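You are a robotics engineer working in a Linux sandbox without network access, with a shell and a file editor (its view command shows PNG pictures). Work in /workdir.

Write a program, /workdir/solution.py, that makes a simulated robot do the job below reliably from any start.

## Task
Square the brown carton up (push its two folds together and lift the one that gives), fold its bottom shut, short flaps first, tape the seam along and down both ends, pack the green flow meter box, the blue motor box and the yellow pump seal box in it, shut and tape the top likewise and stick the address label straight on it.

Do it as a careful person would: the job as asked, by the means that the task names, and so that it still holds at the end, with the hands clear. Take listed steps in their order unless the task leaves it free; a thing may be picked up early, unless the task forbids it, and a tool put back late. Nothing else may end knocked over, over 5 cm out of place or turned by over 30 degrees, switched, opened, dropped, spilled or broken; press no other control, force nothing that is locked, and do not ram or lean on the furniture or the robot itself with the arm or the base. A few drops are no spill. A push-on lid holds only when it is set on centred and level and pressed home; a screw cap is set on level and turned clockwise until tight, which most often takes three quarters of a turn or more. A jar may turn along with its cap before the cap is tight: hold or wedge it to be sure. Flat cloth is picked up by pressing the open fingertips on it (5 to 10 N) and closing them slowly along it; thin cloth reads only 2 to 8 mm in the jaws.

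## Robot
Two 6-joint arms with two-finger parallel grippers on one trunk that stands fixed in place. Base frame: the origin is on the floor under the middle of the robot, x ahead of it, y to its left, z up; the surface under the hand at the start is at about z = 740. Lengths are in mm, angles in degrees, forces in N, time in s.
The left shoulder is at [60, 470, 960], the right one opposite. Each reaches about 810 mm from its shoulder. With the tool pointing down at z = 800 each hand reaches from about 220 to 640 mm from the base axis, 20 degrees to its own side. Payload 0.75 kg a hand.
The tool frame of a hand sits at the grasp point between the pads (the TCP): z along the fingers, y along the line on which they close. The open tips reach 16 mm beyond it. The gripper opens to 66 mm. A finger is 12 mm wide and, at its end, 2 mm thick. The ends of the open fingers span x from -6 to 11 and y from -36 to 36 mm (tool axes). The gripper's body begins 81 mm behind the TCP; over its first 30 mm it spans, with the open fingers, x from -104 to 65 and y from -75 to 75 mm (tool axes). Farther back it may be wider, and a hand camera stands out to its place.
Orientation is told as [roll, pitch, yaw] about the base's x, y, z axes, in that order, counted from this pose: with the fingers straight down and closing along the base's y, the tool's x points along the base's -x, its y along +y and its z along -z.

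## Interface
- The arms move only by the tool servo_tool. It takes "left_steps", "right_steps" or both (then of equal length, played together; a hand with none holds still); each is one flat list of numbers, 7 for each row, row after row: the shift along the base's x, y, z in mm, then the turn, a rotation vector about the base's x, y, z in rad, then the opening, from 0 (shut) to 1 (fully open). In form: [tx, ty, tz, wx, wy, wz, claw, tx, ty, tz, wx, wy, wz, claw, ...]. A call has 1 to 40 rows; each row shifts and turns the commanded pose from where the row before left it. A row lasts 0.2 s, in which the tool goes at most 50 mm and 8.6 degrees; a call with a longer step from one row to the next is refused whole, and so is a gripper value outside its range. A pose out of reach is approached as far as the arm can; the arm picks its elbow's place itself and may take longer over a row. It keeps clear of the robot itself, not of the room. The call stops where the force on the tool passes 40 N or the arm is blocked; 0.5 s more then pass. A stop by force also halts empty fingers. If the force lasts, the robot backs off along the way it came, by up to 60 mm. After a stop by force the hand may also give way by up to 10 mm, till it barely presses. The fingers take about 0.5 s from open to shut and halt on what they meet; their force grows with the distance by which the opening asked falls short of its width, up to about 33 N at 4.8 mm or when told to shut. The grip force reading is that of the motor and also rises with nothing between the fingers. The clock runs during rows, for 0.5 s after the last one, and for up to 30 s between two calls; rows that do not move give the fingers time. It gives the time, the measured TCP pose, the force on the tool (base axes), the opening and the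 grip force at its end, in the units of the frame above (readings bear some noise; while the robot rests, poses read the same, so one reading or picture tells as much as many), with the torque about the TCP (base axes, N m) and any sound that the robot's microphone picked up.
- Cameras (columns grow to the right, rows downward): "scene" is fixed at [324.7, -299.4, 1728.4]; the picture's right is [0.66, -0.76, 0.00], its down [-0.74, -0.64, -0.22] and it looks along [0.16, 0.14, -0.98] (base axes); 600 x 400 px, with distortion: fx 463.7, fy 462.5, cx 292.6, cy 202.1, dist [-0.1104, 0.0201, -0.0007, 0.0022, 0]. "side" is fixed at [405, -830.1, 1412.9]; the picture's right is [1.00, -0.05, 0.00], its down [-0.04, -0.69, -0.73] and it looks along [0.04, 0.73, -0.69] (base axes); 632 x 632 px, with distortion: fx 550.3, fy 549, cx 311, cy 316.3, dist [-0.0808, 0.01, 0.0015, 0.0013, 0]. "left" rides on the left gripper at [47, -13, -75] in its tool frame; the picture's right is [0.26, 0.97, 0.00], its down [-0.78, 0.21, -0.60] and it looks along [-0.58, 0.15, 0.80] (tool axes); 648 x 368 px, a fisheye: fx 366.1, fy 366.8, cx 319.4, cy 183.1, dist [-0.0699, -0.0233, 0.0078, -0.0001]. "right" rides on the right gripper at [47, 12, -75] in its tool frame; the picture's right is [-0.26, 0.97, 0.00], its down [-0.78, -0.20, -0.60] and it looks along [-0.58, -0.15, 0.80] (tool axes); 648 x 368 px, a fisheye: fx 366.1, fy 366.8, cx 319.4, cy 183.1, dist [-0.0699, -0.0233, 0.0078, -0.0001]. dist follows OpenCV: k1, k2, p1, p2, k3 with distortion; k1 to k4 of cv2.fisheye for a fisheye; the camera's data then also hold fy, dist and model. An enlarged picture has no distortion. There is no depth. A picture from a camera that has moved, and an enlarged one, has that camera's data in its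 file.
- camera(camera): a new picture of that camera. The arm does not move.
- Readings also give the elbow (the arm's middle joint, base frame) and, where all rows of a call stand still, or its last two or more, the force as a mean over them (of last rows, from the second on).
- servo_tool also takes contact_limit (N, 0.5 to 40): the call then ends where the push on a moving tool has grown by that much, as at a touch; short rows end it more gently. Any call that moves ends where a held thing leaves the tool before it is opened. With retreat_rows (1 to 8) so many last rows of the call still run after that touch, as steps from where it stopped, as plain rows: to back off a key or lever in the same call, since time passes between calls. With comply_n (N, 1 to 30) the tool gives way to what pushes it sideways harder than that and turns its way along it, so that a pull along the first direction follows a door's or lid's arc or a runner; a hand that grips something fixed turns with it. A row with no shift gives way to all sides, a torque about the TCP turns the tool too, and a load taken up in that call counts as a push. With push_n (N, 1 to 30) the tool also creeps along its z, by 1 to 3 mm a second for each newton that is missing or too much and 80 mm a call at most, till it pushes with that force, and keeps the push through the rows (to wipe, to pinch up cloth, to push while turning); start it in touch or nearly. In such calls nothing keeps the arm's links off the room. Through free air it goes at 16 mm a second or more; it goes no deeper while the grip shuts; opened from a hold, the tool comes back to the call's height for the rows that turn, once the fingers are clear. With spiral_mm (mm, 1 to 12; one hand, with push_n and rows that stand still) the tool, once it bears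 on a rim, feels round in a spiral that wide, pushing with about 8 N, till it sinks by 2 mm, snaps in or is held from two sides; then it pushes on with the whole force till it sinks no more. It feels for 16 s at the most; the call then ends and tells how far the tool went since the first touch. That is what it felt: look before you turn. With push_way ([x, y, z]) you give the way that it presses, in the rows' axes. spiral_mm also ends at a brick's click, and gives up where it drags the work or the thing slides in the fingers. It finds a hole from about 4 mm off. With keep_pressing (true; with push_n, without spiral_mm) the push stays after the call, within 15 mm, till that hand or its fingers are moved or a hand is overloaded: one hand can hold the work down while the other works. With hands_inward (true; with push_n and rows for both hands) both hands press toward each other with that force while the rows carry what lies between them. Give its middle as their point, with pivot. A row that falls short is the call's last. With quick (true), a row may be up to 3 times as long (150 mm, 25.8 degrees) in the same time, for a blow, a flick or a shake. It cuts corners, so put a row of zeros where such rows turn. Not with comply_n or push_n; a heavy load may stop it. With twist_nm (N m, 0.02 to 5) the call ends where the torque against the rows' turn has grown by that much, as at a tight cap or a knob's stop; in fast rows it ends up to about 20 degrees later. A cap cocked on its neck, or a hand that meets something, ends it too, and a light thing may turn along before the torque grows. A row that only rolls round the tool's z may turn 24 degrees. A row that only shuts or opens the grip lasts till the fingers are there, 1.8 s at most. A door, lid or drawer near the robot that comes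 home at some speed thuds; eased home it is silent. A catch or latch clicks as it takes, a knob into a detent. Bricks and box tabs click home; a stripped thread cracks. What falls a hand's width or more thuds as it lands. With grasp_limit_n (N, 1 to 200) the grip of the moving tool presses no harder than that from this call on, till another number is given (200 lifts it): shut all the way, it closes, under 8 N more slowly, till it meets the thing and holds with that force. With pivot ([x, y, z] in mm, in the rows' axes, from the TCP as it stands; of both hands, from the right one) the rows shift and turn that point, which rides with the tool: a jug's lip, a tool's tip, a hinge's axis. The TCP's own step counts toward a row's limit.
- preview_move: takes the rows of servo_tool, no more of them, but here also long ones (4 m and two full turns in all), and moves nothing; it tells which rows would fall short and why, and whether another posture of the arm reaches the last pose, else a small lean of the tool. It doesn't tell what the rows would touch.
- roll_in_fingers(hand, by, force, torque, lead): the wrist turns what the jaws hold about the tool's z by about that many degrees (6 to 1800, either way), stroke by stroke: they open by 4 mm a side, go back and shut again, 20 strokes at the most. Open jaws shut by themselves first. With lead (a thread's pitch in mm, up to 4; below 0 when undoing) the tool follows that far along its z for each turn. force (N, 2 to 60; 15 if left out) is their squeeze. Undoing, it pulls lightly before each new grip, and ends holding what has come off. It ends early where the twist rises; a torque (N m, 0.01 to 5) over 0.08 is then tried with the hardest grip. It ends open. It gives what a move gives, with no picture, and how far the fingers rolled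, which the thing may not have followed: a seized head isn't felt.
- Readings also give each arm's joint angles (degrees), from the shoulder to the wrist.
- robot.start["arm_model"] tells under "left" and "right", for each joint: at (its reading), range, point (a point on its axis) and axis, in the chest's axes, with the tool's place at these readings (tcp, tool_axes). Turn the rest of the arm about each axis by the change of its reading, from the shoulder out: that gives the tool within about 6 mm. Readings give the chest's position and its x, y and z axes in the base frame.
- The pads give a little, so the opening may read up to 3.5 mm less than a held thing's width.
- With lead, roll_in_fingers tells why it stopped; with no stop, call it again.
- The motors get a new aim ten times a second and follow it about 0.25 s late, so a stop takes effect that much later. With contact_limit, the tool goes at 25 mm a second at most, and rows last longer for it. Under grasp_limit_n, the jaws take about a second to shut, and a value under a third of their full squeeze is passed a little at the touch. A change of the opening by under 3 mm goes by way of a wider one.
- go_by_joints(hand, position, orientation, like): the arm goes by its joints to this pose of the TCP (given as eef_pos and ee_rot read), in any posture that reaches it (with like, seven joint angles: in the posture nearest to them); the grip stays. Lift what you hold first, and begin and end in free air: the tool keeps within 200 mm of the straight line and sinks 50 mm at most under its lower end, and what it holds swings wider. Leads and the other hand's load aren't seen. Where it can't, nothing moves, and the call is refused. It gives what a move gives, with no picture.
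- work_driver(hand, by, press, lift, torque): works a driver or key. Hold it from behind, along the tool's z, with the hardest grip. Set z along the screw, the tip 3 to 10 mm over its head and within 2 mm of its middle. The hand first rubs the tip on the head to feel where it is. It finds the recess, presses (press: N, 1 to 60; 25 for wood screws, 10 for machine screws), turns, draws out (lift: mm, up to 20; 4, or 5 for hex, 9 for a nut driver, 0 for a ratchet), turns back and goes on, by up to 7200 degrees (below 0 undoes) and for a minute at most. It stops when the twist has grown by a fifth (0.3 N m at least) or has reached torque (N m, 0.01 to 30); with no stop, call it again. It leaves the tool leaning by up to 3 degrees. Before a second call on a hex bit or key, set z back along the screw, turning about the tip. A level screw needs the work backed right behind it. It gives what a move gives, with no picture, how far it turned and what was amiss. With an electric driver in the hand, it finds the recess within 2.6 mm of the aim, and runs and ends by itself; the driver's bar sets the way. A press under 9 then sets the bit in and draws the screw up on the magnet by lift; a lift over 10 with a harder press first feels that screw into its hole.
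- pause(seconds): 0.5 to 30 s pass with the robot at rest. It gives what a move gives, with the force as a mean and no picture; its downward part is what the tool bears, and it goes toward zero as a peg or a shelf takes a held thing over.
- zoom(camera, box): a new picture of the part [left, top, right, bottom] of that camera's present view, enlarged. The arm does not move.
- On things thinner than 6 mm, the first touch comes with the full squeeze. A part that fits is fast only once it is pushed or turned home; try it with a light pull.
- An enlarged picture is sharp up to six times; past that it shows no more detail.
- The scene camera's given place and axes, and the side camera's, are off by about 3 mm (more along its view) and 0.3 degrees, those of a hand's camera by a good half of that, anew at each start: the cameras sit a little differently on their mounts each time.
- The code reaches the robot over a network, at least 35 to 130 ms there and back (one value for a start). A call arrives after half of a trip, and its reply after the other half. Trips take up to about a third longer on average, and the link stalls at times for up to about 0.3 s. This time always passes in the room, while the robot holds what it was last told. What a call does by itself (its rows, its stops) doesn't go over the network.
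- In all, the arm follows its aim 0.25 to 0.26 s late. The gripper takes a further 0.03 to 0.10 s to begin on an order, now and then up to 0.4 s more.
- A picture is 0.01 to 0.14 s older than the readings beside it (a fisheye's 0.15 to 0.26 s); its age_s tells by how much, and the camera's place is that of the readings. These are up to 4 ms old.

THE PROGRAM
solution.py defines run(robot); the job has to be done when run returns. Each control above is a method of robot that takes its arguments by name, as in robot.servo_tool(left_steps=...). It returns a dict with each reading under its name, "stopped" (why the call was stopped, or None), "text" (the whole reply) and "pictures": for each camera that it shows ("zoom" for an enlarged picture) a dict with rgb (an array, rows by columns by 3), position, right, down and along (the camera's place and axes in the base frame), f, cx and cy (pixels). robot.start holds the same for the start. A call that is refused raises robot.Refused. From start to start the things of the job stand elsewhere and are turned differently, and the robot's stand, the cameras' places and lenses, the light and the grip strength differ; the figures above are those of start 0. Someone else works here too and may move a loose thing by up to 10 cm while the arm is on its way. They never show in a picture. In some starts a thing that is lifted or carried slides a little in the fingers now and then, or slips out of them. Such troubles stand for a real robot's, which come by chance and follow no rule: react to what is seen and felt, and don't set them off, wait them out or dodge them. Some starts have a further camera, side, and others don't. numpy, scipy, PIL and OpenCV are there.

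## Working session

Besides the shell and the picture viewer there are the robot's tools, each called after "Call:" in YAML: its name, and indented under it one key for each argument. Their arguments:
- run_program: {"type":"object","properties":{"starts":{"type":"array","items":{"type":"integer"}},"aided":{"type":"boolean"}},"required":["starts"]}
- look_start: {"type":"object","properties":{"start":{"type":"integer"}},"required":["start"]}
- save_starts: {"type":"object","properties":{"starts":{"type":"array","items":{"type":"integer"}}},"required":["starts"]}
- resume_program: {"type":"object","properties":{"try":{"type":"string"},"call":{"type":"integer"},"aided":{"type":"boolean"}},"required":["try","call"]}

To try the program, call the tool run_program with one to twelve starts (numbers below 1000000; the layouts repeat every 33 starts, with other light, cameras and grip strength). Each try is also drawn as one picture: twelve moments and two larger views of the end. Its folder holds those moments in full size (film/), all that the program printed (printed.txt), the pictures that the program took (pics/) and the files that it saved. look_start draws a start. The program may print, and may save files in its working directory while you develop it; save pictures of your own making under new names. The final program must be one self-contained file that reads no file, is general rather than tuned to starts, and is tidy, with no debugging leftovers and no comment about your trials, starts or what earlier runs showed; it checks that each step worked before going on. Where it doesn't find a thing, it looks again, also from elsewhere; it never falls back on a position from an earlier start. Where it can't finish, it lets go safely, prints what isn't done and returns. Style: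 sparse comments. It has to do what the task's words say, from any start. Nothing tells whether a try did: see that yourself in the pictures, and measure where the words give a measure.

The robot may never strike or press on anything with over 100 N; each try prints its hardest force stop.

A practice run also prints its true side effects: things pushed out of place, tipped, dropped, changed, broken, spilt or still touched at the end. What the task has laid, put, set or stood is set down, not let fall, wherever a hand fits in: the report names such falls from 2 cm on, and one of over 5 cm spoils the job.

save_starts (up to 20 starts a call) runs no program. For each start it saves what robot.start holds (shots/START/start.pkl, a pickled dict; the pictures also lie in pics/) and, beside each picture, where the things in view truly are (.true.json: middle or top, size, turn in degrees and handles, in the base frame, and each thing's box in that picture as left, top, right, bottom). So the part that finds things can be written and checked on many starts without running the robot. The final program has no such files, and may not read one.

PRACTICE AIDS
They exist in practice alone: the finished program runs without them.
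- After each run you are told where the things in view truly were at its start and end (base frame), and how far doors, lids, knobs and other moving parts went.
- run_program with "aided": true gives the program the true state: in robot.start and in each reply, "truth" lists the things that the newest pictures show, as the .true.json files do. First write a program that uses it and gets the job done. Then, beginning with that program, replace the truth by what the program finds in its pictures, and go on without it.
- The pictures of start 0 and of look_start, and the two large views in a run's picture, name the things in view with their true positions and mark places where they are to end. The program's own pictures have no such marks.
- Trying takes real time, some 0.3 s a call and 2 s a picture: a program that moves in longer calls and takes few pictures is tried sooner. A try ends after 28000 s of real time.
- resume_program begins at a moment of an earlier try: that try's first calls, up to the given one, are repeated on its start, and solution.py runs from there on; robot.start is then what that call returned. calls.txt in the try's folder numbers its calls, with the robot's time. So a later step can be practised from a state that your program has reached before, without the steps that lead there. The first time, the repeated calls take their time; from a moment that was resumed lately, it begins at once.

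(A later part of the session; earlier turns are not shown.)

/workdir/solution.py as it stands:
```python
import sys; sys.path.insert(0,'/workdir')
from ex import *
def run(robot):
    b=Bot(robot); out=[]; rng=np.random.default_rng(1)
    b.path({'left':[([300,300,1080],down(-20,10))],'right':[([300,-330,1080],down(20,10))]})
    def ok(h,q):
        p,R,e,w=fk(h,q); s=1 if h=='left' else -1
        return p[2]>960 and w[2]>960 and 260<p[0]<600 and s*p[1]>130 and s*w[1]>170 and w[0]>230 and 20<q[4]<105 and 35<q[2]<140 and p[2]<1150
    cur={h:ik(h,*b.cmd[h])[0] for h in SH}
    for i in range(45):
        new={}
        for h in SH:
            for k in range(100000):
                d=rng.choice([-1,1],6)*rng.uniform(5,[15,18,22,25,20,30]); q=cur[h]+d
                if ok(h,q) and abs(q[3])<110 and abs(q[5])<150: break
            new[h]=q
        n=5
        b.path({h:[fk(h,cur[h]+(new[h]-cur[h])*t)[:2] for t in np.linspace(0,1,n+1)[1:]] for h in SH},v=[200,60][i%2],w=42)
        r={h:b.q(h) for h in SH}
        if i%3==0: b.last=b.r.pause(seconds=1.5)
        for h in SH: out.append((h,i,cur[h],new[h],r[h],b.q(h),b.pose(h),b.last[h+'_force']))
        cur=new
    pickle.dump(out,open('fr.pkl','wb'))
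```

```bash
cd /workdir; cat lib.py
```

```text
import numpy as np, cv2, json, pickle, os, time
from scipy.spatial.transform import Rotation as Rot
A=np.array
R0=np.diag([-1.,1,-1])
def unit(v): v=A(v,float); return v/np.linalg.norm(v)
def rot(axis,deg): return Rot.from_rotvec(unit(axis)*np.radians(deg)).as_matrix()
X,Y,Z=np.eye(3)
def rpy2R(r): return Rot.from_euler('xyz',r,degrees=True).as_matrix()@R0
def R2rpy(R): return Rot.from_matrix(R@R0.T).as_euler('xyz',degrees=True)
def rv(R): return Rot.from_matrix(R).as_rotvec()
def frame(z,y):
    z=unit(z); y=unit(A(y,float)-z*np.dot(y,z)); return np.column_stack([np.cross(y,z),y,z])
def down(yaw=0,tilt=0,roll=0):
    "tool down, leaning by tilt so that the tip points toward heading yaw; roll about the tool's own axis (as seen from above)"
    return rot(Z,yaw)@rot(Y,-tilt)@rot(Z,roll)@R0
SH={'left':A([60.,470,960]),'right':A([60.,-470,960])}
L1,OFF,L2,L3=305.9,11.31,300.,199.7
def ik(h,p,R):
    "list of (q0,q1,q3,q4,q5,q6), right-handed about z-up waist"
    w=A(p)-L3*R[:,2]-SH[h]
    a=np.degrees(np.arctan2(w[1],w[0])); r=np.hypot(w[0],w[1]); d=np.linalg.norm(w)
    if d>L1+L2-.5: return []
    el=np.degrees(np.arctan2(r,w[2]))
    b=np.degrees(np.arccos(np.clip((L1*L1+d*d-L2*L2)/(2*L1*d),-1,1))); c=np.degrees(np.arccos(np.clip((L2*L2+d*d-L1*L1)/(2*L2*d),-1,1)))
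    q1=el-b-OFF; fa=el+c; q3=fa-q1
    F=rot(Z,a)@rot(Y,fa)
    e=Rot.from_matrix(F.T@R).as_euler('ZYZ',degrees=True)
    s=1 if h=='right' else -1
    w180=lambda x:(x+180)%360-180
    return [A([s*a,q1,q3,s*e[0],e[1],s*e[2]]),A([s*a,q1,q3,s*w180(e[0]+180),-e[1],s*w180(e[2]+180)])]
def fk(h,q):
    s=1 if h=='right' else -1
    B=rot(Z,s*q[0]); e=SH[h]+B@rot(Y,q[1]+OFF)@Z*L1
    F=B@rot(Y,q[1]+q[2]); w=e+F@Z*L2
    R=F@rot(Z,s*q[3])@rot(Y,q[4])@rot(Z,s*q[5])
    return w+R@Z*L3,R,e,w
class Counter:
    def __init__(s,r): s.r=r; s.n=0
    def __getattr__(s,k):
        if k in('Refused','start'): return getattr(s.r,k)
        def f(**kw):
            s.n+=1; return getattr(s.r,k)(**kw)
        return f
def key(L): return A([L['t'],*L['left_eef_pos'],*L['right_eef_pos']])
class Bot:
    def mark(s,name=''):
        s.last=s.r.pause(seconds=.5); s.keep(); print('MARK',name,s.r.n,'t',s.last['t'])
    def keep(s):
        if type(s.r.r).__name__=='Fake': return
        s.m['q']={h:s.q(h) for h in SH}
        cams={k:{**c,'rgb':np.zeros(c['rgb'].shape[:2]+(0,),np.uint8)} for k,c in s.cams.items()}
        pickle.dump((s.cmd,s.grip,cams,s.m,s.r.n),open('/workdir/st/'+'_'.join('%.1f'%x for x in key(s.last))+'.pkl','wb'))
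    def __init__(s,robot):
        s.r=Counter(robot); s.last=robot.start; s.cams=robot.start['pictures']; s.m={}
        if s.last['t']>0:
            import glob
            best=None
            for f in glob.glob('/workdir/st/*.pkl'):
                k=A([float(x) for x in os.path.basename(f)[:-4].split('_')]); e=np.abs(k-key(s.last)).sum()
                if best is None or e<best[0]: best=(e,f)
            if best[0]>.01: print('state mismatch',best[0])
            s.cmd,s.grip,s.cams,s.m,s.r.n=pickle.load(open(best[1],'rb')); return
        s.cmd={h:s.pose(h) for h in SH}
        s.grip={h:(1. if s.last[h+'_width']>64 else 0.) for h in SH}
    def pose(s,h): return A(s.last[h+'_eef_pos'],float),rpy2R(s.last[h+'_ee_rot'])
    def q(s,h): return np.delete(A(s.last[h+'_joint angles']),2)
    def show(s,h,tag='',q=False):
        L=s.last; p,R=s.pose(h); c=s.cmd[h]
        I=lambda v:' '.join('%.0f'%x for x in v)
        print(f"{tag} {h[0]} p {I(p)} e {I(p-c[0])} r {I(np.degrees(rv(R@c[1].T)))} F {I(L[h+'_force'])} w{L[h+'_width']:.0f}"+(f" q {I(s.q(h))}" if q else ''))
    def rows(s,h,way,n_list):
        p,R=s.cmd[h]; g=s.grip[h]; out=[]
        for (p1,R1,g1),n in zip(way,n_list):
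            dp=(A(p1,float)-p)/n; dw=rv(R1@R.T)/n
            out+=[[*dp,*dw,g1]]*n; p,R=A(p1,float),R1
        return out
    def path(s,ways,v=150,w=35,**kw):
        "ways: {hand:[(p,R,g),...]} of equal length; None keeps"
        W={}
        for h,way in ways.items():
            p,R=s.cmd[h]; g=s.grip[h]; W[h]=[]
            for e in way:
                e=tuple(e)+(None,)*(3-len(e))
                p=p if e[0] is None else A(e[0],float); R=R if e[1] is None else e[1]; g=g if e[2] is None else e[2]
                W[h].append((p,R,g))
        for h in W:
            t=trace(h,[s.cmd[h]]+[w[:2] for w in W[h]],s.q(h))
            if t is None or (t<LIM[0]).any() or (t>LIM[1]).any():
                raise RuntimeError(f'unreachable {h} {[w[0].round() for w in W[h]]} {None if t is None else (t.min(0).round(),t.max(0).round())}')
        N=[]
        for i in range(len(next(iter(W.values())))):
            n=1
            for h in W:
                a=W[h][i-1] if i else s.cmd[h]; b=W[h][i]
                n=max(n,np.linalg.norm(b[0]-a[0])/(v*.2),np.degrees(np.linalg.norm(rv(b[1]@a[1].T)))/(w*.2))
            N.append(int(np.ceil(n-1e-6)))
        rows={h:s.rows(h,W[h],N) for h in W}
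        for k in range(0,sum(N),40):
            s.last=s.r.servo_tool(**{h+'_steps':[float(x) for r in rows[h][k:k+40] for x in r] for h in W},**kw)
            if s.last['stopped']:
                import re
                m=re.search(r'row (\d+)',s.last['stopped']); i=min(k+int(m.group(1))-1 if m else k,sum(N)-1)
                if 'as much as was asked' not in s.last['stopped']: print('STOP',s.last['stopped'])
                for h in W:
                    p,R=s.cmd[h]
                    for r in rows[h][:i]: p=p+r[:3]; R=Rot.from_rotvec(r[3:6]).as_matrix()@R
                    d=A(rows[h][i][:3]); s.grip[h]=rows[h][i][6]
                    if "row's line" in s.last['stopped'] and d@d>0: s.cmd[h]=(p+d*((s.pose(h)[0]-p)@d)/(d@d),R)
                    else: s.cmd[h]=s.pose(h)
                return False
        for h in W: s.cmd[h]=W[h][-1][:2]; s.grip[h]=W[h][-1][2]
        with open('log.pkl','ab') as f:
            for h in W: pickle.dump((h,s.cmd[h],s.pose(h),s.q(h),s.last[h+'_force'],s.last.get(h+'_ft_torque'),s.grip[h]),f)
        s.keep()
        return True
    def track(s,want,off,gain=.8,lim=28,**kw):
        "one step toward measured poses; off keeps the learnt lag"
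        ok=s.path({h:[(w[0]+off.setdefault(h,np.zeros(3)),*w[1:])] for h,w in want.items()},**kw)
        for h,w in want.items():
            o=off[h]+gain*(w[0]-s.pose(h)[0]); off[h]=o*min(1,lim/np.linalg.norm(o))
        return ok
    def go(s,h,p=None,R=None,g=None,**kw): return s.path({h:[(p,R,g)]},**kw)
    def by(s,h,d,**kw): return s.go(h,s.cmd[h][0]+A(d,float),**kw)
    def cam(s,c,name=None):
        r=s.r.camera(camera=c); s.pic_reply=r; P=r['pictures'][c]
        if name: save(P,name)
        return P
    def zoom(s,c,box,name=None):
        r=s.r.zoom(camera=c,box=[int(b) for b in box]); s.pic_reply=r; P=r['pictures']['zoom']
        if name: save(P,name)
        return P
    def zoom_at(s,c,p,rad,name=None):
        C=s.cams[c]; u=project(C,A([p],float))[0]; k=rad*C['f']/np.linalg.norm(A(p)-C['position']); H,W=C['rgb'].shape[:2]
        return s.zoom(c,[max(0,u[0]-k*W/H),max(0,u[1]-k),min(W,u[0]+k*W/H),min(H,u[1]+k)],name)
def save(P,name):
    cv2.imwrite(name+'.png',P['rgb'][:,:,::-1]); pickle.dump(P,open(name+'.pkl','wb'))
def camR(C): return A([C['right'],C['down'],C['along']],float)
def project(C,P):
    q=(A(P,float)-C['position'])@camR(C).T
    x,y=q[...,0]/q[...,2],q[...,1]/q[...,2]; m=C.get('model')
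    if m=='fisheye':
        r=np.hypot(q[...,0],q[...,1])+1e-9; t=np.arctan2(r,q[...,2]); k=C['dist']; t2=t*t
        td=t*(1+t2*(k[0]+t2*(k[1]+t2*(k[2]+t2*k[3])))); x,y=q[...,0]/r*td,q[...,1]/r*td
    elif m=='radial':
        k1,k2,p1,p2,k3=C['dist']; r2=x*x+y*y; d=1+r2*(k1+r2*(k2+r2*k3))
        x,y=x*d+2*p1*x*y+p2*(r2+2*x*x),y*d+p1*(r2+2*y*y)+2*p2*x*y
    return np.stack([C['cx']+C['f']*x,C['cy']+C.get('fy',C['f'])*y],-1)
def rays(C,uv):
    uv=A(uv,float).reshape(-1,1,2); K=A([[C['f'],0,C['cx']],[0,C.get('fy',C['f']),C['cy']],[0,0,1.]]); m=C.get('model')
    if m=='fisheye': n=cv2.fisheye.undistortPoints(uv,K,A(C['dist'],float))
    else: n=cv2.undistortPoints(uv,K,A(C['dist'],float) if m else None)
    n=n.reshape(-1,2); d=np.c_[n,np.ones(len(n))]@camR(C); return d/np.linalg.norm(d,axis=1)[:,None]
def onz(C,uv,z):
    d=rays(C,uv); return C['position']+d*((z-C['position'][2])/d[:,2])[:,None]
def start_of(n): return pickle.load(open(f'/workdir/shots/{n}/start.pkl','rb'))
def sheet(files,out,cols=3,w=640,h=None):
    ims=[]
    for f in files:
        i=cv2.imread(f) if isinstance(f,str) else f
        s=w/i.shape[1] if h is None else min(w/i.shape[1],h/i.shape[0]); i=cv2.resize(i,None,fx=s,fy=s,interpolation=cv2.INTER_AREA)
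        if isinstance(f,str): cv2.putText(i,os.path.basename(f)[:-4],(4,16),0,.5,(0,0,255),1)
        ims.append(i)
    rows=[]
    for k in range(0,len(ims),cols):
        r=ims[k:k+cols]; H=max(i.shape[0] for i in r); o=np.zeros((H,w*cols,3),np.uint8)
        for j,i in enumerate(r): o[:i.shape[0],j*w:j*w+min(w,i.shape[1])]=i[:,:w]
        rows.append(o)
    cv2.imwrite(out,np.vstack(rows))
np.set_printoptions(suppress=True,precision=2,linewidth=200)
def ortho(C,o,ex,ey,xr,yr,s=1.,grid=0):
    "picture of the plane o+x*ex+y*ey; x to the right, y up"
    xs=np.arange(xr[0],xr[1],1/s); ys=np.arange(yr[1],yr[0],-1/s)
    P=A(o,float)+xs[None,:,None]*A(ex,float)+ys[:,None,None]*A(ey,float)
    u=project(C,P).astype(np.float32); im=cv2.remap(C['rgb'],u[...,0],u[...,1],cv2.INTER_LINEAR)[:,:,::-1].copy()
    if grid:
        for x in range(int(np.ceil(xr[0]/grid))*grid,int(xr[1]),grid):
            cv2.putText(im,str(x),(int((x-xr[0])*s)+2,10),0,.35,(255,255,0),1)
            for y in range(int(np.ceil(yr[0]/grid))*grid,int(yr[1]),grid):
                cv2.circle(im,(int((x-xr[0])*s),int((yr[1]-y)*s)),1,(255,255,0),-1)
                cv2.putText(im,str(y),(0,int((yr[1]-y)*s)+3),0,.35,(255,255,0),1)
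    return im
def load(f): return pickle.load(open(f,'rb'))
def truth(r): return {t['name'].replace('brown carton ','').replace('brown carton','C'):t for t in r.get('truth',[])}
def tshow(r,tag=''):
    T=truth(r); o=[]
    if 'C' in T: c=T['C']; o.append(f"C{[int(x) for x in c['centre']]} y{c['yaw']:.0f} t{c['tilt']}")
    for k in sorted(T):
        if "now" in T[k] and (abs(T[k]["now"])>1 and k not in("back wall",) or k=="left wall"): o.append(''.join(w[0] for w in k.split())+f"={T[k]['now']:.0f}")
    print('   T',tag,' '.join(o))
def gun_pose(r):
    t=truth(r).get('red tape gun')
    return None if t is None else (A(t['centre']),t['yaw'],t['tilt'],A(t['handles'][0]))
LIM=A([[-175,-104,2,-175,-105,-175],[175,70,178,175,126,175.]])
def trace(h,poses,q=None,step=20,astep=5):
    "joint path through poses (nearest branch); None where out of reach"
    out=[]
    for (p0,Ra),(p1,Rb) in zip(poses[:-1],poses[1:]):
        w=rv(Rb@Ra.T); n=int(max(1,np.linalg.norm(A(p1)-p0)/step,np.degrees(np.linalg.norm(w))/astep))
        for t in np.linspace(0,1,n+1):
            S=ik(h,A(p0)+(A(p1)-p0)*t,Rot.from_rotvec(w*t).as_matrix()@Ra)
            if not S: return None
            if q is not None:
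                for s in S: s[[3,5]]+=360*np.round((q[[3,5]]-s[[3,5]])/360)
                S.sort(key=lambda s:np.abs(s-q).sum())
            q=S[0]; out.append(q)
    return A(out)
def gunG(head,lam):
    u=rot(Z,head)@X; l=np.radians(lam); xg=-Z*np.cos(l)-u*np.sin(l); yg=-u*np.cos(l)+Z*np.sin(l); return np.column_stack([xg,yg,np.cross(xg,yg)])
def _goj(s,h,p,R,q):
    s.last=s.r.go_by_joints(hand=h,position=[float(x) for x in p],orientation=[float(x) for x in R2rpy(R)],like=[float(x) for x in np.insert(q,2,0)])
    s.cmd[h]=(A(p,float),R)
    if s.last['stopped']: print('STOP',s.last['stopped']); s.cmd[h]=s.pose(h)
Bot.goj=_goj
KJ=A([70.,250,180,28,45,6.5])
def push(h,p,R,F,g=None):
    "pose to command so that the soft arm rests at p, R while it exerts F"
    S=ik(h,p,R)
    if not S: raise RuntimeError(f'unreachable {h} {p.round()}')
    q=S[0]; p0,Rq=fk(h,q)[:2]; J=A([fk(h,q+d)[0]-p0 for d in np.eye(6)*.01])/np.radians(.01)/1000
    p1,R1=fk(h,q+np.degrees(J@A(F,float)/KJ))[:2]
    return p+p1-p0,R1@Rq.T@R,g
```

```bash
cd /workdir; cat ex.py; echo ------; cat eng.py
```

```text
import sys; sys.path.insert(0,'/workdir')
from lib import *
def tr(b): return truth(b.last)
def box(b):
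    T=tr(b)
    a,c=A(T['C']['centre']),A(T['back wall']['centre']); l,r=A(T['left wall']['centre']),A(T['right wall']['centre'])
    u=unit((l-r)*[1,1,0]); v=unit((a-c)*[1,1,0]); return (a+c)/2,u*np.sign(u[0]),v*np.sign(v[1])
def bshow(b,tag):
    c,u,v=box(b); T=tr(b)
    o=' '.join(''.join(w[0] for w in k.split())+'=%.0f'%T[k]['now'] for k in sorted(T) if 'flap' in k and abs(T[k]['now'])>1.5)
    print(f"  [{tag}] c {c.round()} u {np.degrees(np.arctan2(u[1],u[0])):.0f} v {np.degrees(np.arctan2(v[1],v[0]))-90:.0f} {o}")
def head(v): return np.degrees(np.arctan2(v[1],v[0]))
def crease(b,h,hinge,e,move=np.zeros(3),side=25,top=62):
    k=np.cross(Z,e); t=k*np.sign(k[1]); Rb=down(head(t),side)
    def at(th,r=70): Q=rot(k,th); return hinge+Q@Z*r,Q@Rb
    p,R=at(0)
    b.path({h:[(p-R[:,2]*50,R,.8),(p,)]},v=150); b.go(h,g=0.); bshow(b,'pinched')
    hinge=hinge+Z*3+move
    b.path({h:[at(0),at(20),at(40),at(top)]},v=80,w=40); bshow(b,'bent'); b.show(h)
    b.path({h:[at(45),at(30)]},v=80,w=40); bshow(b,'back')
    p,R=at(30)
    b.path({h:[(p,R,.4),(p,R,.4),(p-R[:,2]*45,R,.6)]},v=100); bshow(b,'free')
def tuck(b,h,hinge,e,squeeze,depth=25):
    k=np.cross(Z,e); t=k*np.sign(k[1]); R=down(head(t),12); o=hinge+t*10-R[:,2]*16
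    b.path({h:[(o+e*8+Z*90,R,.6),(o+e*8+Z*60,)]},v=150)
    b.go(h,o+e*8+Z*20,v=60); bshow(b,'half'); b.show(h)
    b.go(h,o+e*8-Z*depth,v=60); bshow(b,'down'); b.show(h)
    if squeeze:
        b.path({h:[(o+e*4-Z*depth,R,.4),(o-Z*depth,R,.2),(None,None,0.)]},v=30); bshow(b,'squeezed'); b.show(h)
        b.path({h:[(o+e*4-Z*depth,R,.3),(o+e*8-Z*depth,R,.6)]},v=30)
    b.go(h,o+e*8+Z*110,v=120); bshow(b,'rest')
def ramp(b,h,hinge,e,t0=28,depth=22,log=True):
    k=np.cross(Z,e); t=k*np.sign(k[1]); R=down(head(t),12); o=hinge+t*10
    def at(x,z,tl): Q=rot(k,tl)@R; return o+e*x+Z*z-Q[:,2]*16,Q
    b.path({h:[(*at(-20,115,t0),0.),at(-20,78,t0)]},v=150)
    for x,z,tl in ((-12,64,t0),(5,48,t0),(28,26,t0),(40,5,15),(40,-depth,0)):
        b.go(h,*at(x,z,tl),v=50); bshow(b,f'{x},{z}'); b.show(h)
    b.go(h,*at(35,110,0),v=120); bshow(b,'rest')
def onflap(hinge,e,th,r,R,gap=4):
    a=np.radians(th); return hinge+r*(e*np.sin(a)+Z*np.cos(a))+gap*(Z*np.sin(a)-e*np.cos(a))-16*R[:,2],R
def finger(tip,R,w,e):
    "pose that puts the outer corner of the finger on the side e at tip"
    y=R[:,1]*np.sign(R[:,1]@e); return tip-16*R[:,2]-y*(w/2+2),R,w/66
def shortway(c,u,th,gap=2,up=0,zh=47.2):
    v=np.cross(Z,u); out={}; a=np.radians(th); r=64-th/12; w=np.clip(th-30,0,60)
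    for h,e,s,lean in (('left',u,-1,np.interp(th,[0,90,120],[25,22,12])),('right',-u,1,np.interp(th,[0,60],[-8,0]))):
        R=rot(np.cross(e,Z),lean)@down(head(v*s),12)
        tip=c-e*105+Z*(zh+up)+v*s*8+r*(e*np.sin(a)+Z*np.cos(a))+gap*(Z*np.sin(a)-e*np.cos(a))
        out[h]=finger(tip,R,w,e)
    return out
def shortway(c,u,th,gap=3,up=0,r=None,ff=17):
    v=np.cross(Z,u); out={}; a=np.radians(th); r=r or np.interp(th,[0,90,140],[64,56,38])
    for h,e,s,lean in (('left',u,-1,np.interp(th,[0,90,120],[25,25,15])),('right',-u,1,np.interp(th,[0,60,110],[-5,5,15]))):
        R=rot(np.cross(e,Z),lean)@down(head(v*s),14)
        tip=c-e*105+Z*(47.2+up)+v*s*12+r*(e*np.sin(a)+Z*np.cos(a))+gap*(Z*np.sin(a)-e*np.cos(a))+e*ff*np.cos(a)*min(1,th/20)
        out[h]=(tip-16*R[:,2],R,0.)
    return out
def longway(c,u,th,gap=3,up=0,ff=20):
    v=np.cross(Z,u); out={}; a=np.radians(th); r=np.interp(th,[0,90],[64,52])
    for h,e,hd in (('left',-v,-80),('right',v,60)):
        R=down(hd,45)
        tip=c-e*80+Z*(50.5+up)+r*(e*np.sin(a)+Z*np.cos(a))+gap*(Z*np.sin(a)-e*np.cos(a))+e*ff*np.cos(a)*min(1,th/20)
        out[h]=(tip-16*R[:,2],R,0.)
    return out
def seq(*ds): return {h:[d[h] for d in ds] for h in ds[0]}
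def longway(c,u,th,gap=3,up=0,f=6.5):
    v=np.cross(Z,u); out={}; a=np.radians(th); r=np.interp(th,[0,90],[62,52])
    for h,e,hd in (('left',-v,-80),('right',v,60)):
        R=down(hd,45); n=e*np.cos(a)-Z*np.sin(a)
        tip=c-e*80+Z*(50.5+up)+r*(e*np.sin(a)+Z*np.cos(a))-gap*n
        out[h]=push(h,tip-16*R[:,2],R,n*f*min(1,th/20),0.)
    return out
def cradle(c,u,x,z,tilt,F=0):
    v=np.cross(Z,u); R=rot(u,tilt)@down(head(u),0)
    tip=c-v*(80-x)+Z*(50.5+z); y=R[:,1]*np.sign(R[:,1]@v)
    return push('right',tip-16*R[:,2]-y*33,R,A(F)*np.ones(3),1.)
def leftflap(c,u,th,r,gap=3,up=0,f=6.5,g=0.,du=0):
    v=np.cross(Z,u); a=np.radians(th); e=-v; R=down(-75,48); n=e*np.cos(a)-Z*np.sin(a)
    tip=c-e*80+Z*(50.5+up)+r*(e*np.sin(a)+Z*np.cos(a))-gap*n+u*du
    return push('left',tip-16*R[:,2],R,n*f,g)
def holdshort(c,u,z,off=-25,tilt=10):
    v=np.cross(Z,u); R=down(head(v),tilt)
    return c+v*off+Z*(50.5+z)-16*R[:,2],R,1.
def edge(c,u,th,Fh,Fv,up=0,hd=-88,d=24,du=-10):
    v=np.cross(Z,u); a=np.radians(th); R=down(hd,np.interp(th,[0,30,90],[86,82,62]))
    d=np.interp(th,[0,60,90],[d,d*.7,-10])
    pt=c+v*(80-81.5*np.sin(a))+Z*(50.5+81.5*np.cos(a)+3.5*np.sin(a)+up)+u*du
    tip=pt+R[:,2]*d-R[:,0]*(6+.325*max(d,0))
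    return push('left',tip-16*R[:,2],R,-v*Fh-Z*Fv,0.)
def edge(c,u,th,Fh,Fv,up=0,h='left',du=-15):
    v=np.cross(Z,u)*(1 if h=='left' else -1); a=np.radians(th); T=[0,30,50,65,80,90]
    hd=head(-v)+(np.interp(th,[30,90],[30,55]) if h=='left' else np.interp(th,[30,90],[30,5]))
    R=down(hd,np.interp(th,T,[86,80,68,55,48,45])); d=np.interp(th,T,[24,20,10,-8,-18,-24])
    r=81.5+min(d,0); d=max(d,0)
    pt=c+v*(80-r*np.sin(a))+Z*(50.5+r*np.cos(a)+3.5*np.sin(a)+up)+u*du
    tip=pt+R[:,2]*d-R[:,0]*(6+.325*d)
    return push(h,tip-16*R[:,2],R,-v*Fh-Z*Fv,0.)
def both(c,u,du,F,up=0,g=1.,off=0,lean=0,tilt=42):
    v=np.cross(Z,u); R=down(head(-v)+55,tilt); R=rot(rot(Z,head(-v)+55)@X,lean)@R
    return push('left',c+u*du+v*off+Z*(54+4+up)-16*R[:,2],R,-Z*F,g)
def face(c,u,th,Fh=0,Fv=0,gap=0,up=0,h='left',du=-25,r=62):
    v=np.cross(Z,u)*(1 if h=='left' else -1); a=np.radians(th)
    R=down(-72,45) if h=='left' else down(60,36)
    n=v*np.cos(a)+Z*np.sin(a)
    tip=c+v*(80-r*np.sin(a))+Z*(50.5+r*np.cos(a)+up)+u*du+n*(3.5+4+gap)
    return push(h,tip-16*R[:,2],R,-v*Fh-Z*Fv,0.)
def edge(c,u,th,Fh,Fv,up=0,h='left',du=-20,d=28,back=0):
    v=np.cross(Z,u)*(1 if h=='left' else -1); a=np.radians(th)
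    R=down(head(-v)+30,np.interp(th,[0,45],[98,88]))
    pt=c+v*(80+back-81.5*np.sin(a))+Z*(50.5+81.5*np.cos(a)+3.5*np.sin(a)+up)+u*du
    tip=pt+R[:,2]*d-R[:,0]*(6+.325*d)
    return push(h,tip-16*R[:,2],R,-v*Fh-Z*Fv,0.)
def jway(h,q0,q1,step=6):
    n=int(np.abs(A(q1)-q0).max()/step)+1
    return [fk(h,q0+(A(q1)-q0)*t)[:2] for t in np.linspace(0,1,n+1)[1:]]
RT=rot(Z,180)@R0; PT=A([-45,-17,-2.])
def roller(c,u,x,z,lam,F=(0,0),side=0):
    G=gunG(head(u)+180,lam); v=np.cross(Z,u); r=c+u*x+Z*(54+z)+v*side
    return r+G@(PT-[141.5,-50.5,0]),G@RT
def rollnow(b,c,u):
    p,R=b.pose('right'); G=R@RT.T; r=p-G@(PT-[141.5,-50.5,0])-c; v=np.cross(Z,u)
    return A([r@u,r@v,r[2]-54,np.degrees(np.arctan2(G[:,0]@u,-G[2,0])),np.degrees(np.arcsin(G[2,2]))]).round()
def box(b):
    T=tr(b)
    if 'C' in T and 'back wall' in T:
        a,c=A(T['C']['centre']),A(T['back wall']['centre']); u=rot(Z,T['C']['yaw'])@X; v=unit((a-c)*[1,1,0])
        b.m['box']=(a+c)/2,u*np.sign(u[0]),v*np.sign(v[1])
    elif 'C' in T and 'box' in b.m:
        a=A(T['C']['centre']); u=rot(Z,T['C']['yaw'])@X; u=u*np.sign(u[0]); v=np.cross(Z,u)
        b.m['box']=a-v*81.7*np.sign((a-b.m['box'][0])@v),u,v
    return b.m['box']
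def rolltrue(b,c,u):
    t=tr(b).get('red tape gun')
    if not t: return None
    v=np.cross(Z,u); d=A(t['centre'])-A(t['handles'][0]); lam=np.arctan2(d@u,-d[2])-np.arctan2(17,93); tl=np.arcsin(d@v/94.5)
    G=rot(u,np.degrees(tl))@gunG(head(u)+180,np.degrees(lam)); r=A(t['centre'])+G@[141.5,-50.5,0]-c
    return A([r@u,r@v,r[2]-54,np.degrees(lam),np.degrees(tl)]).round()
def heard(b):
    t=b.last['text']; return t[t.find('heard'):].split('\n')[0] if 'heard' in t else ''
def flipway(c,u,phi,F,zg,gap=0,tilt=25):
    v=np.cross(Z,u); Q=rot(v,-phi); R=Q@frame(v,u); R=rot(Q@u,-tilt*np.cos(np.radians(phi)))@R
    L=down(head(-v)+30,50); m=c+Z*zg
    return {'left':push('left',m+v*(83.5+4+gap)-16*L[:,2],L,-v*F,0.),'right':push('right',m-v*(83.5+2+gap)-16*R[:,2],R,v*F,1.)}
def flipway(c,u,phi,F,zg,gap=0,tilt=25):
    v=np.cross(Z,u); Q=rot(v,25-phi); R=Q@frame(v,u); R=rot(Q@u,-tilt*np.cos(np.radians(phi)))@R
    L=down(head(-v)+30,50); m=c+Z*zg
    return {'left':push('left',m+v*(83.5+4+gap)-16*L[:,2],L,-v*F,0.),'right':push('right',m-v*(83.5+2+gap)-16*R[:,2],R,v*F,1.)}
def splay(c,u,th,Fh,Fv,up=0,inn=0):
    out={}
    for h,s,hd,tl in (('left',1,42,42),('right',-1,-10,22)):
        v=np.cross(Z,u)*s; a=np.radians(th); R=down(head(-v)+hd,tl+th*.2)
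        pt=c+v*(80-inn+81.5*np.sin(a))+Z*(50.5+81.5*np.cos(a)+up)
        tip=pt+R[:,2]*20-v*13
        out[h]=push(h,tip-16*R[:,2],R,v*Fh-Z*Fv,0.)
    return out
def lean(h,p,R,far=592):
    p=A(p,float); d=(p-SH[h])*[1,1,0]; k=np.cross(d,Z)
    for a in range(0,70,2):
        Q=rot(k,a)@R
        if np.linalg.norm(p-L3*Q[:,2]-SH[h])<far: break
    return p,Q
def reach(b,h,p,R,g=None,n=2,**k):
    b.go(h,p,R,g,**k)
    for i in range(n):
        e=p-b.pose(h)[0]
        if np.linalg.norm(e)<2: break
        b.by(h,e,v=60)
    return b.cmd[h][0]-p
def flat(tip,hd,tilt,s=1):
    d=rot(Z,hd)@rot(Y,tilt)@X; R=frame(d,Z*s); return A(tip,float)-16*d,R
------
from lib import *
import itertools
HUES={'card':(-58,15,.37),'tape':(-59,12,.68),'yellow':(-82,13,.8),'green':(-147,28,.7),'blue':(133,25,.55),'red':(-6,22,.75)}
def grey_of(rgb):
    p=rgb.reshape(-1,3)[::7].astype(float)+8; l=np.log(p[:,[0,2]]/p[:,1:2]); ok=(p[:,1]>50)&(p.max(1)<250); m=np.zeros(2)
    for r in (.2,.12,.08,.05):
        k=ok&(np.linalg.norm(l-m,axis=1)<r); m=np.median(l[k],0)
    return m,np.percentile(p[k,1],60)
class View:
    def __init__(s,C,grey=None):
        s.C=C; s.grey=grey or grey_of(C['rgb']); p=cv2.GaussianBlur(C['rgb'].astype(np.float32),(0,0),.7)+8
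        l=np.log(p[...,[0,2]]/p[...,1:2])-s.grey[0]
        s.ang=np.degrees(np.arctan2(l[...,1],l[...,0])); s.mag=np.hypot(l[...,0],l[...,1]); s.lum=(p[...,1]/s.grey[1]).astype(np.float32); s.maps={}
    def map(s,k):
        if k not in s.maps:
            a,tol,m=HUES[k]
            s.maps[k]=(np.clip(s.mag/m,0,1)*np.clip((tol-np.abs((s.ang-a+180)%360-180))/8+.5,0,1)).astype(np.float32)
        return s.maps[k]
def pick(im,uv): 
    uv=uv.astype(np.float32); return cv2.remap(im,uv[...,0],uv[...,1],cv2.INTER_LINEAR,borderValue=np.nan)
T=np.linspace(0,1,11)[:,None]
def rims(Q): return Q[:,:,None]*(1-T)+np.roll(Q,-1,1)[:,:,None]*T
def cuboid(size,o=(0,0,0)):
    f=A([[-1,-1,1],[1,-1,1],[1,1,1],[-1,1,1.]])
    return A([np.roll(f*[1,1,s],k,1) for k in range(3) for s in(1,-1)])*A(size)/2+o
def edges(V,Q,kind,span):
    "for the model's outline: which rim points, their normals, how far out the picture's outline lies (px), weights, mm per px"
    P=rims(Q); uv=project(V.C,P); H,W=V.lum.shape
    mask=np.zeros((H,W),np.float32)
    for poly in uv.reshape(len(Q),-1,2): cv2.fillPoly(mask,[np.clip(poly*8,-1e5,1e5).astype(np.int32)],1,shift=3)
    t=np.gradient(uv,axis=2); n=np.stack([t[...,1],-t[...,0]],-1); n/=np.linalg.norm(n,axis=-1,keepdims=True)+1e-9
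    n*=np.sign(((uv-uv.mean((1,2),keepdims=True))*n).sum(-1))[...,None]
    d=P-V.C['position']; mm=np.linalg.norm(d,axis=-1)/V.C['f']; long=np.linalg.norm(t,axis=-1)*mm
    uv,n,mm,long=uv.reshape(-1,2),n.reshape(-1,2),mm.ravel(),long.ravel()
    inner=np.tile((T[:,0]>0)&(T[:,0]<1),len(Q)*4)
    ends=pick(mask,uv[:,None]+n[:,None]*A([-2.5,2.2])[:,None])
    i=np.flatnonzero(inner&(ends[:,0]>.5)&(ends[:,1]<.3)&((d@V.C['along']).ravel()>15))
    if not len(i): return i,n[i],uv[i],mm[i],mm[i],mm[i]
    step=np.maximum(.5,span/mm[i]/12); k=np.arange(-16,17)
    at=uv[i,None]+n[i,None]*(k*step[:,None])[...,None]
    f=pick(V.map(kind),at); lum=pick(V.lum,at)
    g=np.nan_to_num(sum(f[:,4-j:29-j]-f[:,4+j:29+j] for j in range(1,5))/4)
    g=np.maximum(g,0); j=np.argmax(g*(1-(k[4:29]/17)**2),1); r=np.arange(len(i)); top=g[r,j]
    near=np.maximum(g-.6*top[:,None],0)*(np.abs(np.arange(25)-j[:,None])<4)+1e-9*(k[4:29]==0)
    off=(near@k[4:29])/near.sum(1)*step
    w=np.clip(top*4-.8,0,1)*np.clip((np.nan_to_num(lum[r,j+8])-.35)/.3,0,1)
    return i,n[i],uv[i]+n[i]*off[:,None],w,mm[i],np.sqrt(long[i]/8)
def fit(views,model,x,sd,spans=(24,16,10,6,4,4)):
    "model(x) -> [(quads,kind)]"
    x0=A(x,float); x=x0.copy(); sd=A(sd,float)
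    for span in spans:
        J=[]; E=[]; Wt=[]; L=[]
        for V in views:
            M=model(x,V); Ms=[model(x+d,V) for d in np.diag(sd*.02)]
            for m,(Q,kind) in enumerate(M):
                i,n,to,w,mm,l=edges(V,Q,kind,span)
                if not len(i): continue
                at=lambda q:((project(V.C,rims(q).reshape(-1,3)[i])-to)*n).sum(1)*mm
                e=at(Q); J.append(A([at(k[m][0])-e for k in Ms]).T/.02); E.append(e); Wt.append(w); L.append(l*l)
        if not E: return x,0,0
        J,E,Wt,L=map(np.concatenate,(J,E,Wt,L)); z=(x-x0)/sd; dz=np.zeros(len(x)); c=span/3.5
        for _ in range(5):
            e=E+J@dz; w=Wt*L/(1+(e/c)**2)**2/max(c,1.5)**2
            dz=np.linalg.solve(J.T*w@J+np.eye(len(x)),-J.T*w@E-z)
        x=x+dz*sd
    good=(Wt>.3)&(np.abs(e)<2.5)
    fit.rms=np.sqrt(np.average(np.minimum(e*e,16),weights=Wt*L))
    return x,(L@good)/L.sum(),L@good*8
def draw(V,M,col=(255,0,255)):
    im=V.C['rgb'][:,:,::-1].copy()
    for Q,k in M:
        for poly in project(V.C,rims(Q)).reshape(len(Q),-1,2): cv2.polylines(im,[np.clip(poly*8,-1e5,1e5).astype(np.int32)],True,col,1,cv2.LINE_AA,3)
    return im
```

```bash
cd /workdir; echo "--- pop"; cat exp_pop.py; echo "--- overbend"; cat exp_overbend.py; echo "--- 033"; cat runs/033_start5/solution.py 2>/dev/null || ls runs/033_start5
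```

```text
--- pop
import sys; sys.path.insert(0,'/workdir')
from lib import *
def run(robot):
    b=Bot(robot); b.cam('side')
    def tcp(tip,R): return A(tip,float)-16*R[:,2]
    def geo():
        T=truth(b.last if 'truth' in b.last else b.pic_reply); c=A(T['C']['centre']); c[2]=740; yaw=T['C']['yaw']
        return c,rot(Z,yaw)@X,yaw,T['left wall']['now']
    c,u,yaw,th=geo()
    RL=down(yaw,17); RR=down(yaw+180,26)
    pl=tcp(c-125*u,RL); pr=tcp(c+285*u,RR)
    b.path({'left':[(pl+[0,0,65],RL,0),(pl+[0,0,20],)],'right':[(pr+[0,0,65],RR,0),(pr+[0,0,20],)]})
    for h in SH: b.by(h,[0,0,-40],contact_limit=5,v=25)
    L=b.cmd['left'][0]+[0,0,-4]; R=b.cmd['right'][0]+[0,0,-3]
    b.path({'left':[(L+u*25,)],'right':[(R-u*28,)]},v=30)
    for sl,sr,up in ((30,40,15),(34,50,30),(36,60,45),(38,70,60),(38,78,70)):
        b.path({'left':[(L+u*sl,)],'right':[(R-u*sr+[0,0,up],)]},v=30); b.show('right'); 
        if geo()[3]>4: break
    tshow(b.last)
    def arc(th,sq): a=np.radians(th); return R-u*(20+160*(1-np.cos(a))+sq)+Z*160*np.sin(a)
    for th in (40,55):
        b.path({'left':[(L+u*26,down(yaw,17+th*.3))],'right':[(arc(th,10),)]},v=60); tshow(b.last)
    b.path({'right':[(arc(40,0),),(arc(20,-10),),(arc(10,-30),)]},v=60); tshow(b.last)
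    b.mark('a')
    c,u,yaw,th=geo()
    def RH(t): return rot(Z,yaw+90)@rot(X,t)@R0
    def hook(th,t,below,sq):
        a=np.radians(th); R=RH(t); return c+u*(105+160*np.cos(a)-sq)+Z*(4+160*np.sin(a)-below)-16*R[:,2]+33*R[:,1],R
    b.by('right',u*10+Z*70)
    p,R=hook(th,20,0,-25); b.path({'right':[(p+Z*40,R,1),(p-Z*15,)],'left':[(L+u*26,down(yaw,42)),(None,)]})
    for th,t,below,sq in ((th,20,15,12),(40,10,15,10),(60,0,15,10),(75,-12,15,8),(85,-15,28,6)):
        b.go('right',*hook(th,t,below,sq),v=50); b.show('right',th); tshow(b.last)
    b.cam('side','a01')
    b.mark('a')
    b.by('left',[0,40,60]); b.by('left',[0,80,100]); tshow(b.last)
    for th in (100,115,130):
        b.go('right',*hook(th,-15,30,6),v=40); b.show('right'); tshow(b.last)
    b.cam('side','a02')
    b.mark('b')
    for th,below in ((115,22),(100,15),(90,8),(80,8),(70,8)):
        b.go('right',*hook(th,-10,below,0),v=40); tshow(b.last)
    b.by('right',[0,0,60]); tshow(b.last)
    b.cam('side','a03')
    b.mark('c')
--- overbend
import sys; sys.path.insert(0,'/workdir')
from lib import *
def run(robot):
    b=Bot(robot); b.cam('side')
    def geo():
        T=truth(b.last if 'truth' in b.last else b.pic_reply); c=A(T['C']['centre']); c[2]=740; yaw=T['C']['yaw']
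        return c,rot(Z,yaw)@X,yaw,T['left wall']['now']
    b.last=b.r.pause(seconds=.5)
    c,u,yaw,th=geo(); c=c-u*8
    def RH(t): return rot(Z,yaw+90)@rot(X,t)@R0
    def hook(th,t,below,sq):
        a=np.radians(th); R=RH(t); return c+u*(105+160*np.cos(a)-sq)+Z*(4+160*np.sin(a)-below)-16*R[:,2]+33*R[:,1],R
    b.by('right',u*10+Z*70)
    p,R=hook(th,16,0,-33); b.path({'right':[(p+Z*40,R,1),(p-Z*15,)],'left':[(None,down(yaw,42)),(None,)]})
    for th,t,below,sq in ((th,16,12,6),(40,16,12,6),(60,16,14,6),(75,16,20,6),(85,16,26,6)):
        b.go('right',*hook(th,t,below,sq),v=50); b.show('right',th); tshow(b.last)
    b.cam('side','a01')
    b.mark('a')
    b.by('left',[0,40,60]); b.by('left',[0,80,100]); tshow(b.last)
    for th in (100,115,130):
        b.go('right',*hook(th,16,28,6),v=40); b.show('right'); tshow(b.last)
    b.cam('side','a02')
    b.mark('b')
    for th,below in ((115,24),(100,20),(90,14),(80,10),(70,10)):
        b.go('right',*hook(th,15,below,0),v=40); tshow(b.last)
    b.by('right',[0,0,60]); tshow(b.last)
    b.cam('side','a03')
    b.mark('c')
--- 033
import sys; sys.path.insert(0,'/workdir')
from ex import *
def run(robot):
    b=Bot(robot); h='right'; b.cam('scene'); b.last=b.r.pause(seconds=.5)
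    T=tr(b); c=A(T['C']['centre']); c[2]=740; yaw=T['C']['yaw']; u=rot(Z,yaw)@X; c=c+u*3
    def RH(t): return rot(Z,yaw+90)@rot(X,t)@R0
    def hook(th,t,below,sq):
        a=np.radians(th); R=RH(t); return c+u*(105+160*np.cos(a)-sq)+Z*(4+160*np.sin(a)-below)-16*R[:,2]+33*R[:,1],R
    for th in (138,144,149):
        b.go(h,*hook(th,16,26,6),v=40); b.show(h); tshow(b.last)
    b.cam('side','a02')
    for th,below in ((130,24),(115,24),(100,20),(90,14),(80,10)):
        b.go(h,*hook(th,15,below,0),v=80)
    b.by(h,[0,0,60]); tshow(b.last)
    b.mark('square')
    T=tr(b); yaw=T['C']['yaw']; n=rot(Z,yaw+90)@X; w=A(T['back wall']['centre'])
    R=frame(n,-Z); hinge=w-n*50.5
    b.go(h,b.cmd[h][0]*[1,1,0]+Z*1040,g=.7)
    b.path({h:[([230,-230,1020],frame(n-Z*.8,-Z)),(hinge-n*125+Z*3,R)],'left':[([300,150,1050],down(-30,20)),(None,)]})
    b.go(h,hinge-n*45+Z*3,v=80); b.go(h,g=0.); b.show(h,'grip'); tshow(b.last)
    W=A([385,-115,740.]); psi=-30; Q=rot(Z,psi); pf=W+Q@A([0,-81.75,131+50.5+45]); Rf=Q@R0
    b.path({h:[(b.cmd[h][0]+Z*110,),(pf+[-10,-20,90],rot(Z,-30)@frame(-Z,-n)),(pf+Z*30,Rf)]},v=110); b.show(h,'hang',True)
    b.by(h,[0,0,-70],v=25,contact_limit=4); b.show(h,'down'); b.go(h,g=.5); b.by(h,[0,0,80],v=80); b.cam('scene','a3'); b.last=b.r.pause(seconds=.5); bshow(b,'stand')
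    b.mark('stand')
```

```bash
cd /workdir; for r in 035 036 041 042 043; do echo "--- $r"; tail -n +3 runs/${r}_start5/solution.py; done
```

```text
--- 035
def run(robot):
    b=Bot(robot); b.cam('scene'); b.last=b.r.pause(seconds=.5)
    def pic(n): b.zoom_at('side',[400,-120,930],230,n)
    def errs(): print('       e',*[(b.pose(h)[0]-b.cmd[h][0]).round() for h in SH])
    c,u,v=box(b); bshow(b,'start')
    b.go('right',b.cmd['right'][0]+[40,-60,10],g=0.)
    b.path(seq(shortway(c,u,0,30,45),shortway(c,u,0,22)))
    for th in (0,30,60,90,115,130,140):
        b.path(seq(shortway(c,u,th)),v=70); bshow(b,th); errs()
        if th in(140,): pic('a%03d'%th)
    b.mark('held')
    for t in (0,8):
        if t: b.path(seq(*[shortway(c,u,x) for x in (90,115,140)]),v=100); b.last=b.r.pause(seconds=t); bshow(b,'held%d'%t)
        b.path(seq(shortway(c,u,115),shortway(c,u,90,35)),v=100); bshow(b,'rest'); b.last=b.r.pause(seconds=3); bshow(b,'rest+3')
    b.path(seq(shortway(c,u,90,125,r=30)))
    b.mark('short')
    c,u,v=box(b)
    b.path(seq(longway(c,u,0,50,60),longway(c,u,0,22)))
    for th in (0,20,40,60,80,95):
        ok=b.path(seq(longway(c,u,th)),v=70); bshow(b,th); errs()
        if not ok: break
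    pic('b')
    b.mark('long')
--- 036
def run(robot):
    b=Bot(robot); b.cam('scene'); b.last=b.r.pause(seconds=.5)
    def pic(n): b.zoom_at('side',[400,-120,930],230,n)
    def errs(): print('       e',*[(b.pose(h)[0]-b.cmd[h][0]).round() for h in SH])
    c,u=A([402,-124,871.]),rot(Z,-29)@X
    for i,t in enumerate((25,30)):
        if i: b.path(seq(*[shortway(c,u,x) for x in (90,115,140,150)]),v=100)
        b.last=b.r.pause(seconds=t); bshow(b,'held%d'%t)
        b.path(seq(shortway(c,u,115),shortway(c,u,90,35)),v=100); bshow(b,'rest'); b.last=b.r.pause(seconds=3); bshow(b,'rest+3')
    b.path(seq(shortway(c,u,90,125,r=30)))
    b.mark('short')
    c,u,v=box(b)
    b.path(seq(longway(c,u,0,50,60),longway(c,u,0,22)))
    for th in (0,20,40,60,80,92):
        ok=b.path(seq(longway(c,u,th)),v=70); bshow(b,th); errs()
        if not ok: break
    pic('b')
    b.mark('long')
--- 041
def run(robot):
    b=Bot(robot); b.cam('scene'); b.last=b.r.pause(seconds=.5)
    def pic(n): b.zoom_at('side',[400,-120,930],230,n)
    def errs(): print('       e',*[(b.pose(h)[0]-b.cmd[h][0]).round() for h in SH])
    c,u,v=box(b)
    def go(tag,L=None,R=None,**k):
        b.path({h:[w] for h,w in (('left',L),('right',R)) if w},**k); bshow(b,tag); errs()
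    p,R,g=edge(c,u,0,0,0,40)
    b.path({'left':[(p+v*60+Z*20,down(-88,60),0),(p,R)],'right':[holdshort(c,u,110),holdshort(c,u,40)]})
    go('hold',edge(c,u,0,0,0,15),holdshort(c,u,-6),v=60)
    for x in ((0,0,1),(8,2.5,4),(18,2.5,4),(30,2,4),(42,2,4)): go(x[0],edge(c,u,*x),v=60)
    b.path({'left':[edge(c,u,22,0,0,5),edge(c,u,15,0,0,22,back=10),face(c,u,15,gap=35,up=30),face(c,u,17,gap=15)]},v=100); bshow(b,'rest')
    for x in ((17,1,1),(28,2,4),(40,2,5),(52,1.5,5)): go(x[0],face(c,u,*x),v=60)
    pic('a')
    go('out',None,holdshort(c,u,110,-35))
    b.path({'left':[face(c,u,*x) for x in ((65,1,5),(80,.5,5),(90,0,10))]},v=60); bshow(b,90); errs()
    b.mark('one')
    c,u,v=box(b); k=dict(h='right',du=25); c0=c
    b.path({'right':[face(c,u,0,gap=35,up=60,**k),face(c,u,0,gap=18,**k)]})
    L=b.cmd['left'][0]
    for x in ((0,1.5,0),(12,4.5,3),(25,4.5,4),(40,3,4),(52,1.5,5),(70,1,5),(90,0,8)): go(x[0],(L-v*3*x[1],),face(c,u,*x,**k),v=60)
    pic('c')
    b.last=b.r.pause(seconds=3)
    b.path({'left':[face(c,u,65,du=-25),face(c,u,45,gap=25)],'right':[face(c,u,65,**k),face(c,u,45,gap=25,**k)]},v=80); bshow(b,'rest')
    b.mark('two')
--- 042
def run(robot):
    b=Bot(robot); b.cam('scene'); b.last=b.r.pause(seconds=.5); h='right'
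    def pic(n): b.zoom_at('scene',[420,-140,930],200,n)
    def errs(): print('       e',*[(b.pose(h)[0]-b.cmd[h][0]).round() for h in SH])
    c,u,v=box(b)
    g=A([399,-616,769.]); G=rot(Z,10); p,R=g+G@PT,G@RT
    b.path({'left':[both(c,u,-45,0,90)],h:[(b.cmd[h][0]+[-20,-90,40],)]})
    b.path({h:jway(h,b.q(h),ik(h,p+Z*130,R)[0],20)},v=200,w=42); b.go(h,p+Z*40,R,1.); b.show(h,q=True)
    b.go(h,p,v=60); b.go(h,g=0.); b.last=b.r.pause(seconds=.5); b.show(h)
    b.go(h,p+Z*30,v=40); b.go(h,p+Z*200,v=100)
    q1=ik(h,A([450,-380,1130.]),gunG(152,13)@RT)[1]
    b.path({h:jway(h,b.q(h),q1,8)},v=150,w=42); b.show(h,q=True)
    b.path({'left':[both(c,u,-45,0,45),both(c,u,-45,4,20,.75),both(c,u,-45,7,0,.58),both(c,u,-45,10,0,.58)]},v=60); bshow(b,'held'); errs()
    c,u,v=box(b)
    b.path({h:[roller(c,u,165,40,13),roller(c,u,155,-40,13)]}); print(rollnow(b,c,u))
    b.cam('scene','a'); print(gun_pose(b.pic_reply),b.pose(h))
    b.cam('side','b')
    b.mark('ready')
--- 043
def run(robot):
    b=Bot(robot); b.cam('scene'); b.last=b.r.pause(seconds=.5); h='right'
    def pic(n): b.zoom_at('scene',[420,-140,930],200,n)
    def errs(): print('       e',*[(b.pose(h)[0]-b.cmd[h][0]).round() for h in SH])
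    c,u,v=box(b)
    g=A([399,-616,769.]); G=rot(Z,10); p,R=g+G@PT,G@RT
    b.path({'left':[both(c,u,-45,0,90)],h:[(b.cmd[h][0]+[-20,-90,40],)]})
    b.path({h:jway(h,b.q(h),ik(h,p+Z*130,R)[0],20)},v=200,w=42); b.go(h,p+Z*40,R,1.); b.show(h,q=True)
    b.go(h,p,v=60); b.go(h,g=0.); b.last=b.r.pause(seconds=.5); b.show(h)
    b.go(h,p+Z*30,v=40); b.go(h,p+Z*200,v=100)
    qa=A([-12,-12,118,0,14,5.]); qb=A([-12,-12,118,0,-14,5.]); q1=ik(h,A([500,-330,1130.]),gunG(152,13)@RT)[1]
    b.path({h:jway(h,b.q(h),qa,8)},v=150,w=42); b.show(h,q=True)
    b.goj(h,*fk(h,qb)[:2],qb); b.show(h,q=True)
    b.path({h:jway(h,qb,q1,8)},v=150,w=42); b.show(h,q=True)
    b.path({'left':[both(c,u,-45,0,45),both(c,u,-45,4,20,.75),both(c,u,-45,7,0,.58),both(c,u,-45,10,0,.58)]},v=60); bshow(b,'held'); errs()
    c,u,v=box(b)
    b.path({h:[roller(c,u,165,40,13),roller(c,u,155,-40,13)]}); print(rollnow(b,c,u))
    b.cam('scene','a'); print(gun_pose(b.pic_reply),b.pose(h))
    b.cam('side','b')
    b.mark('ready')
```

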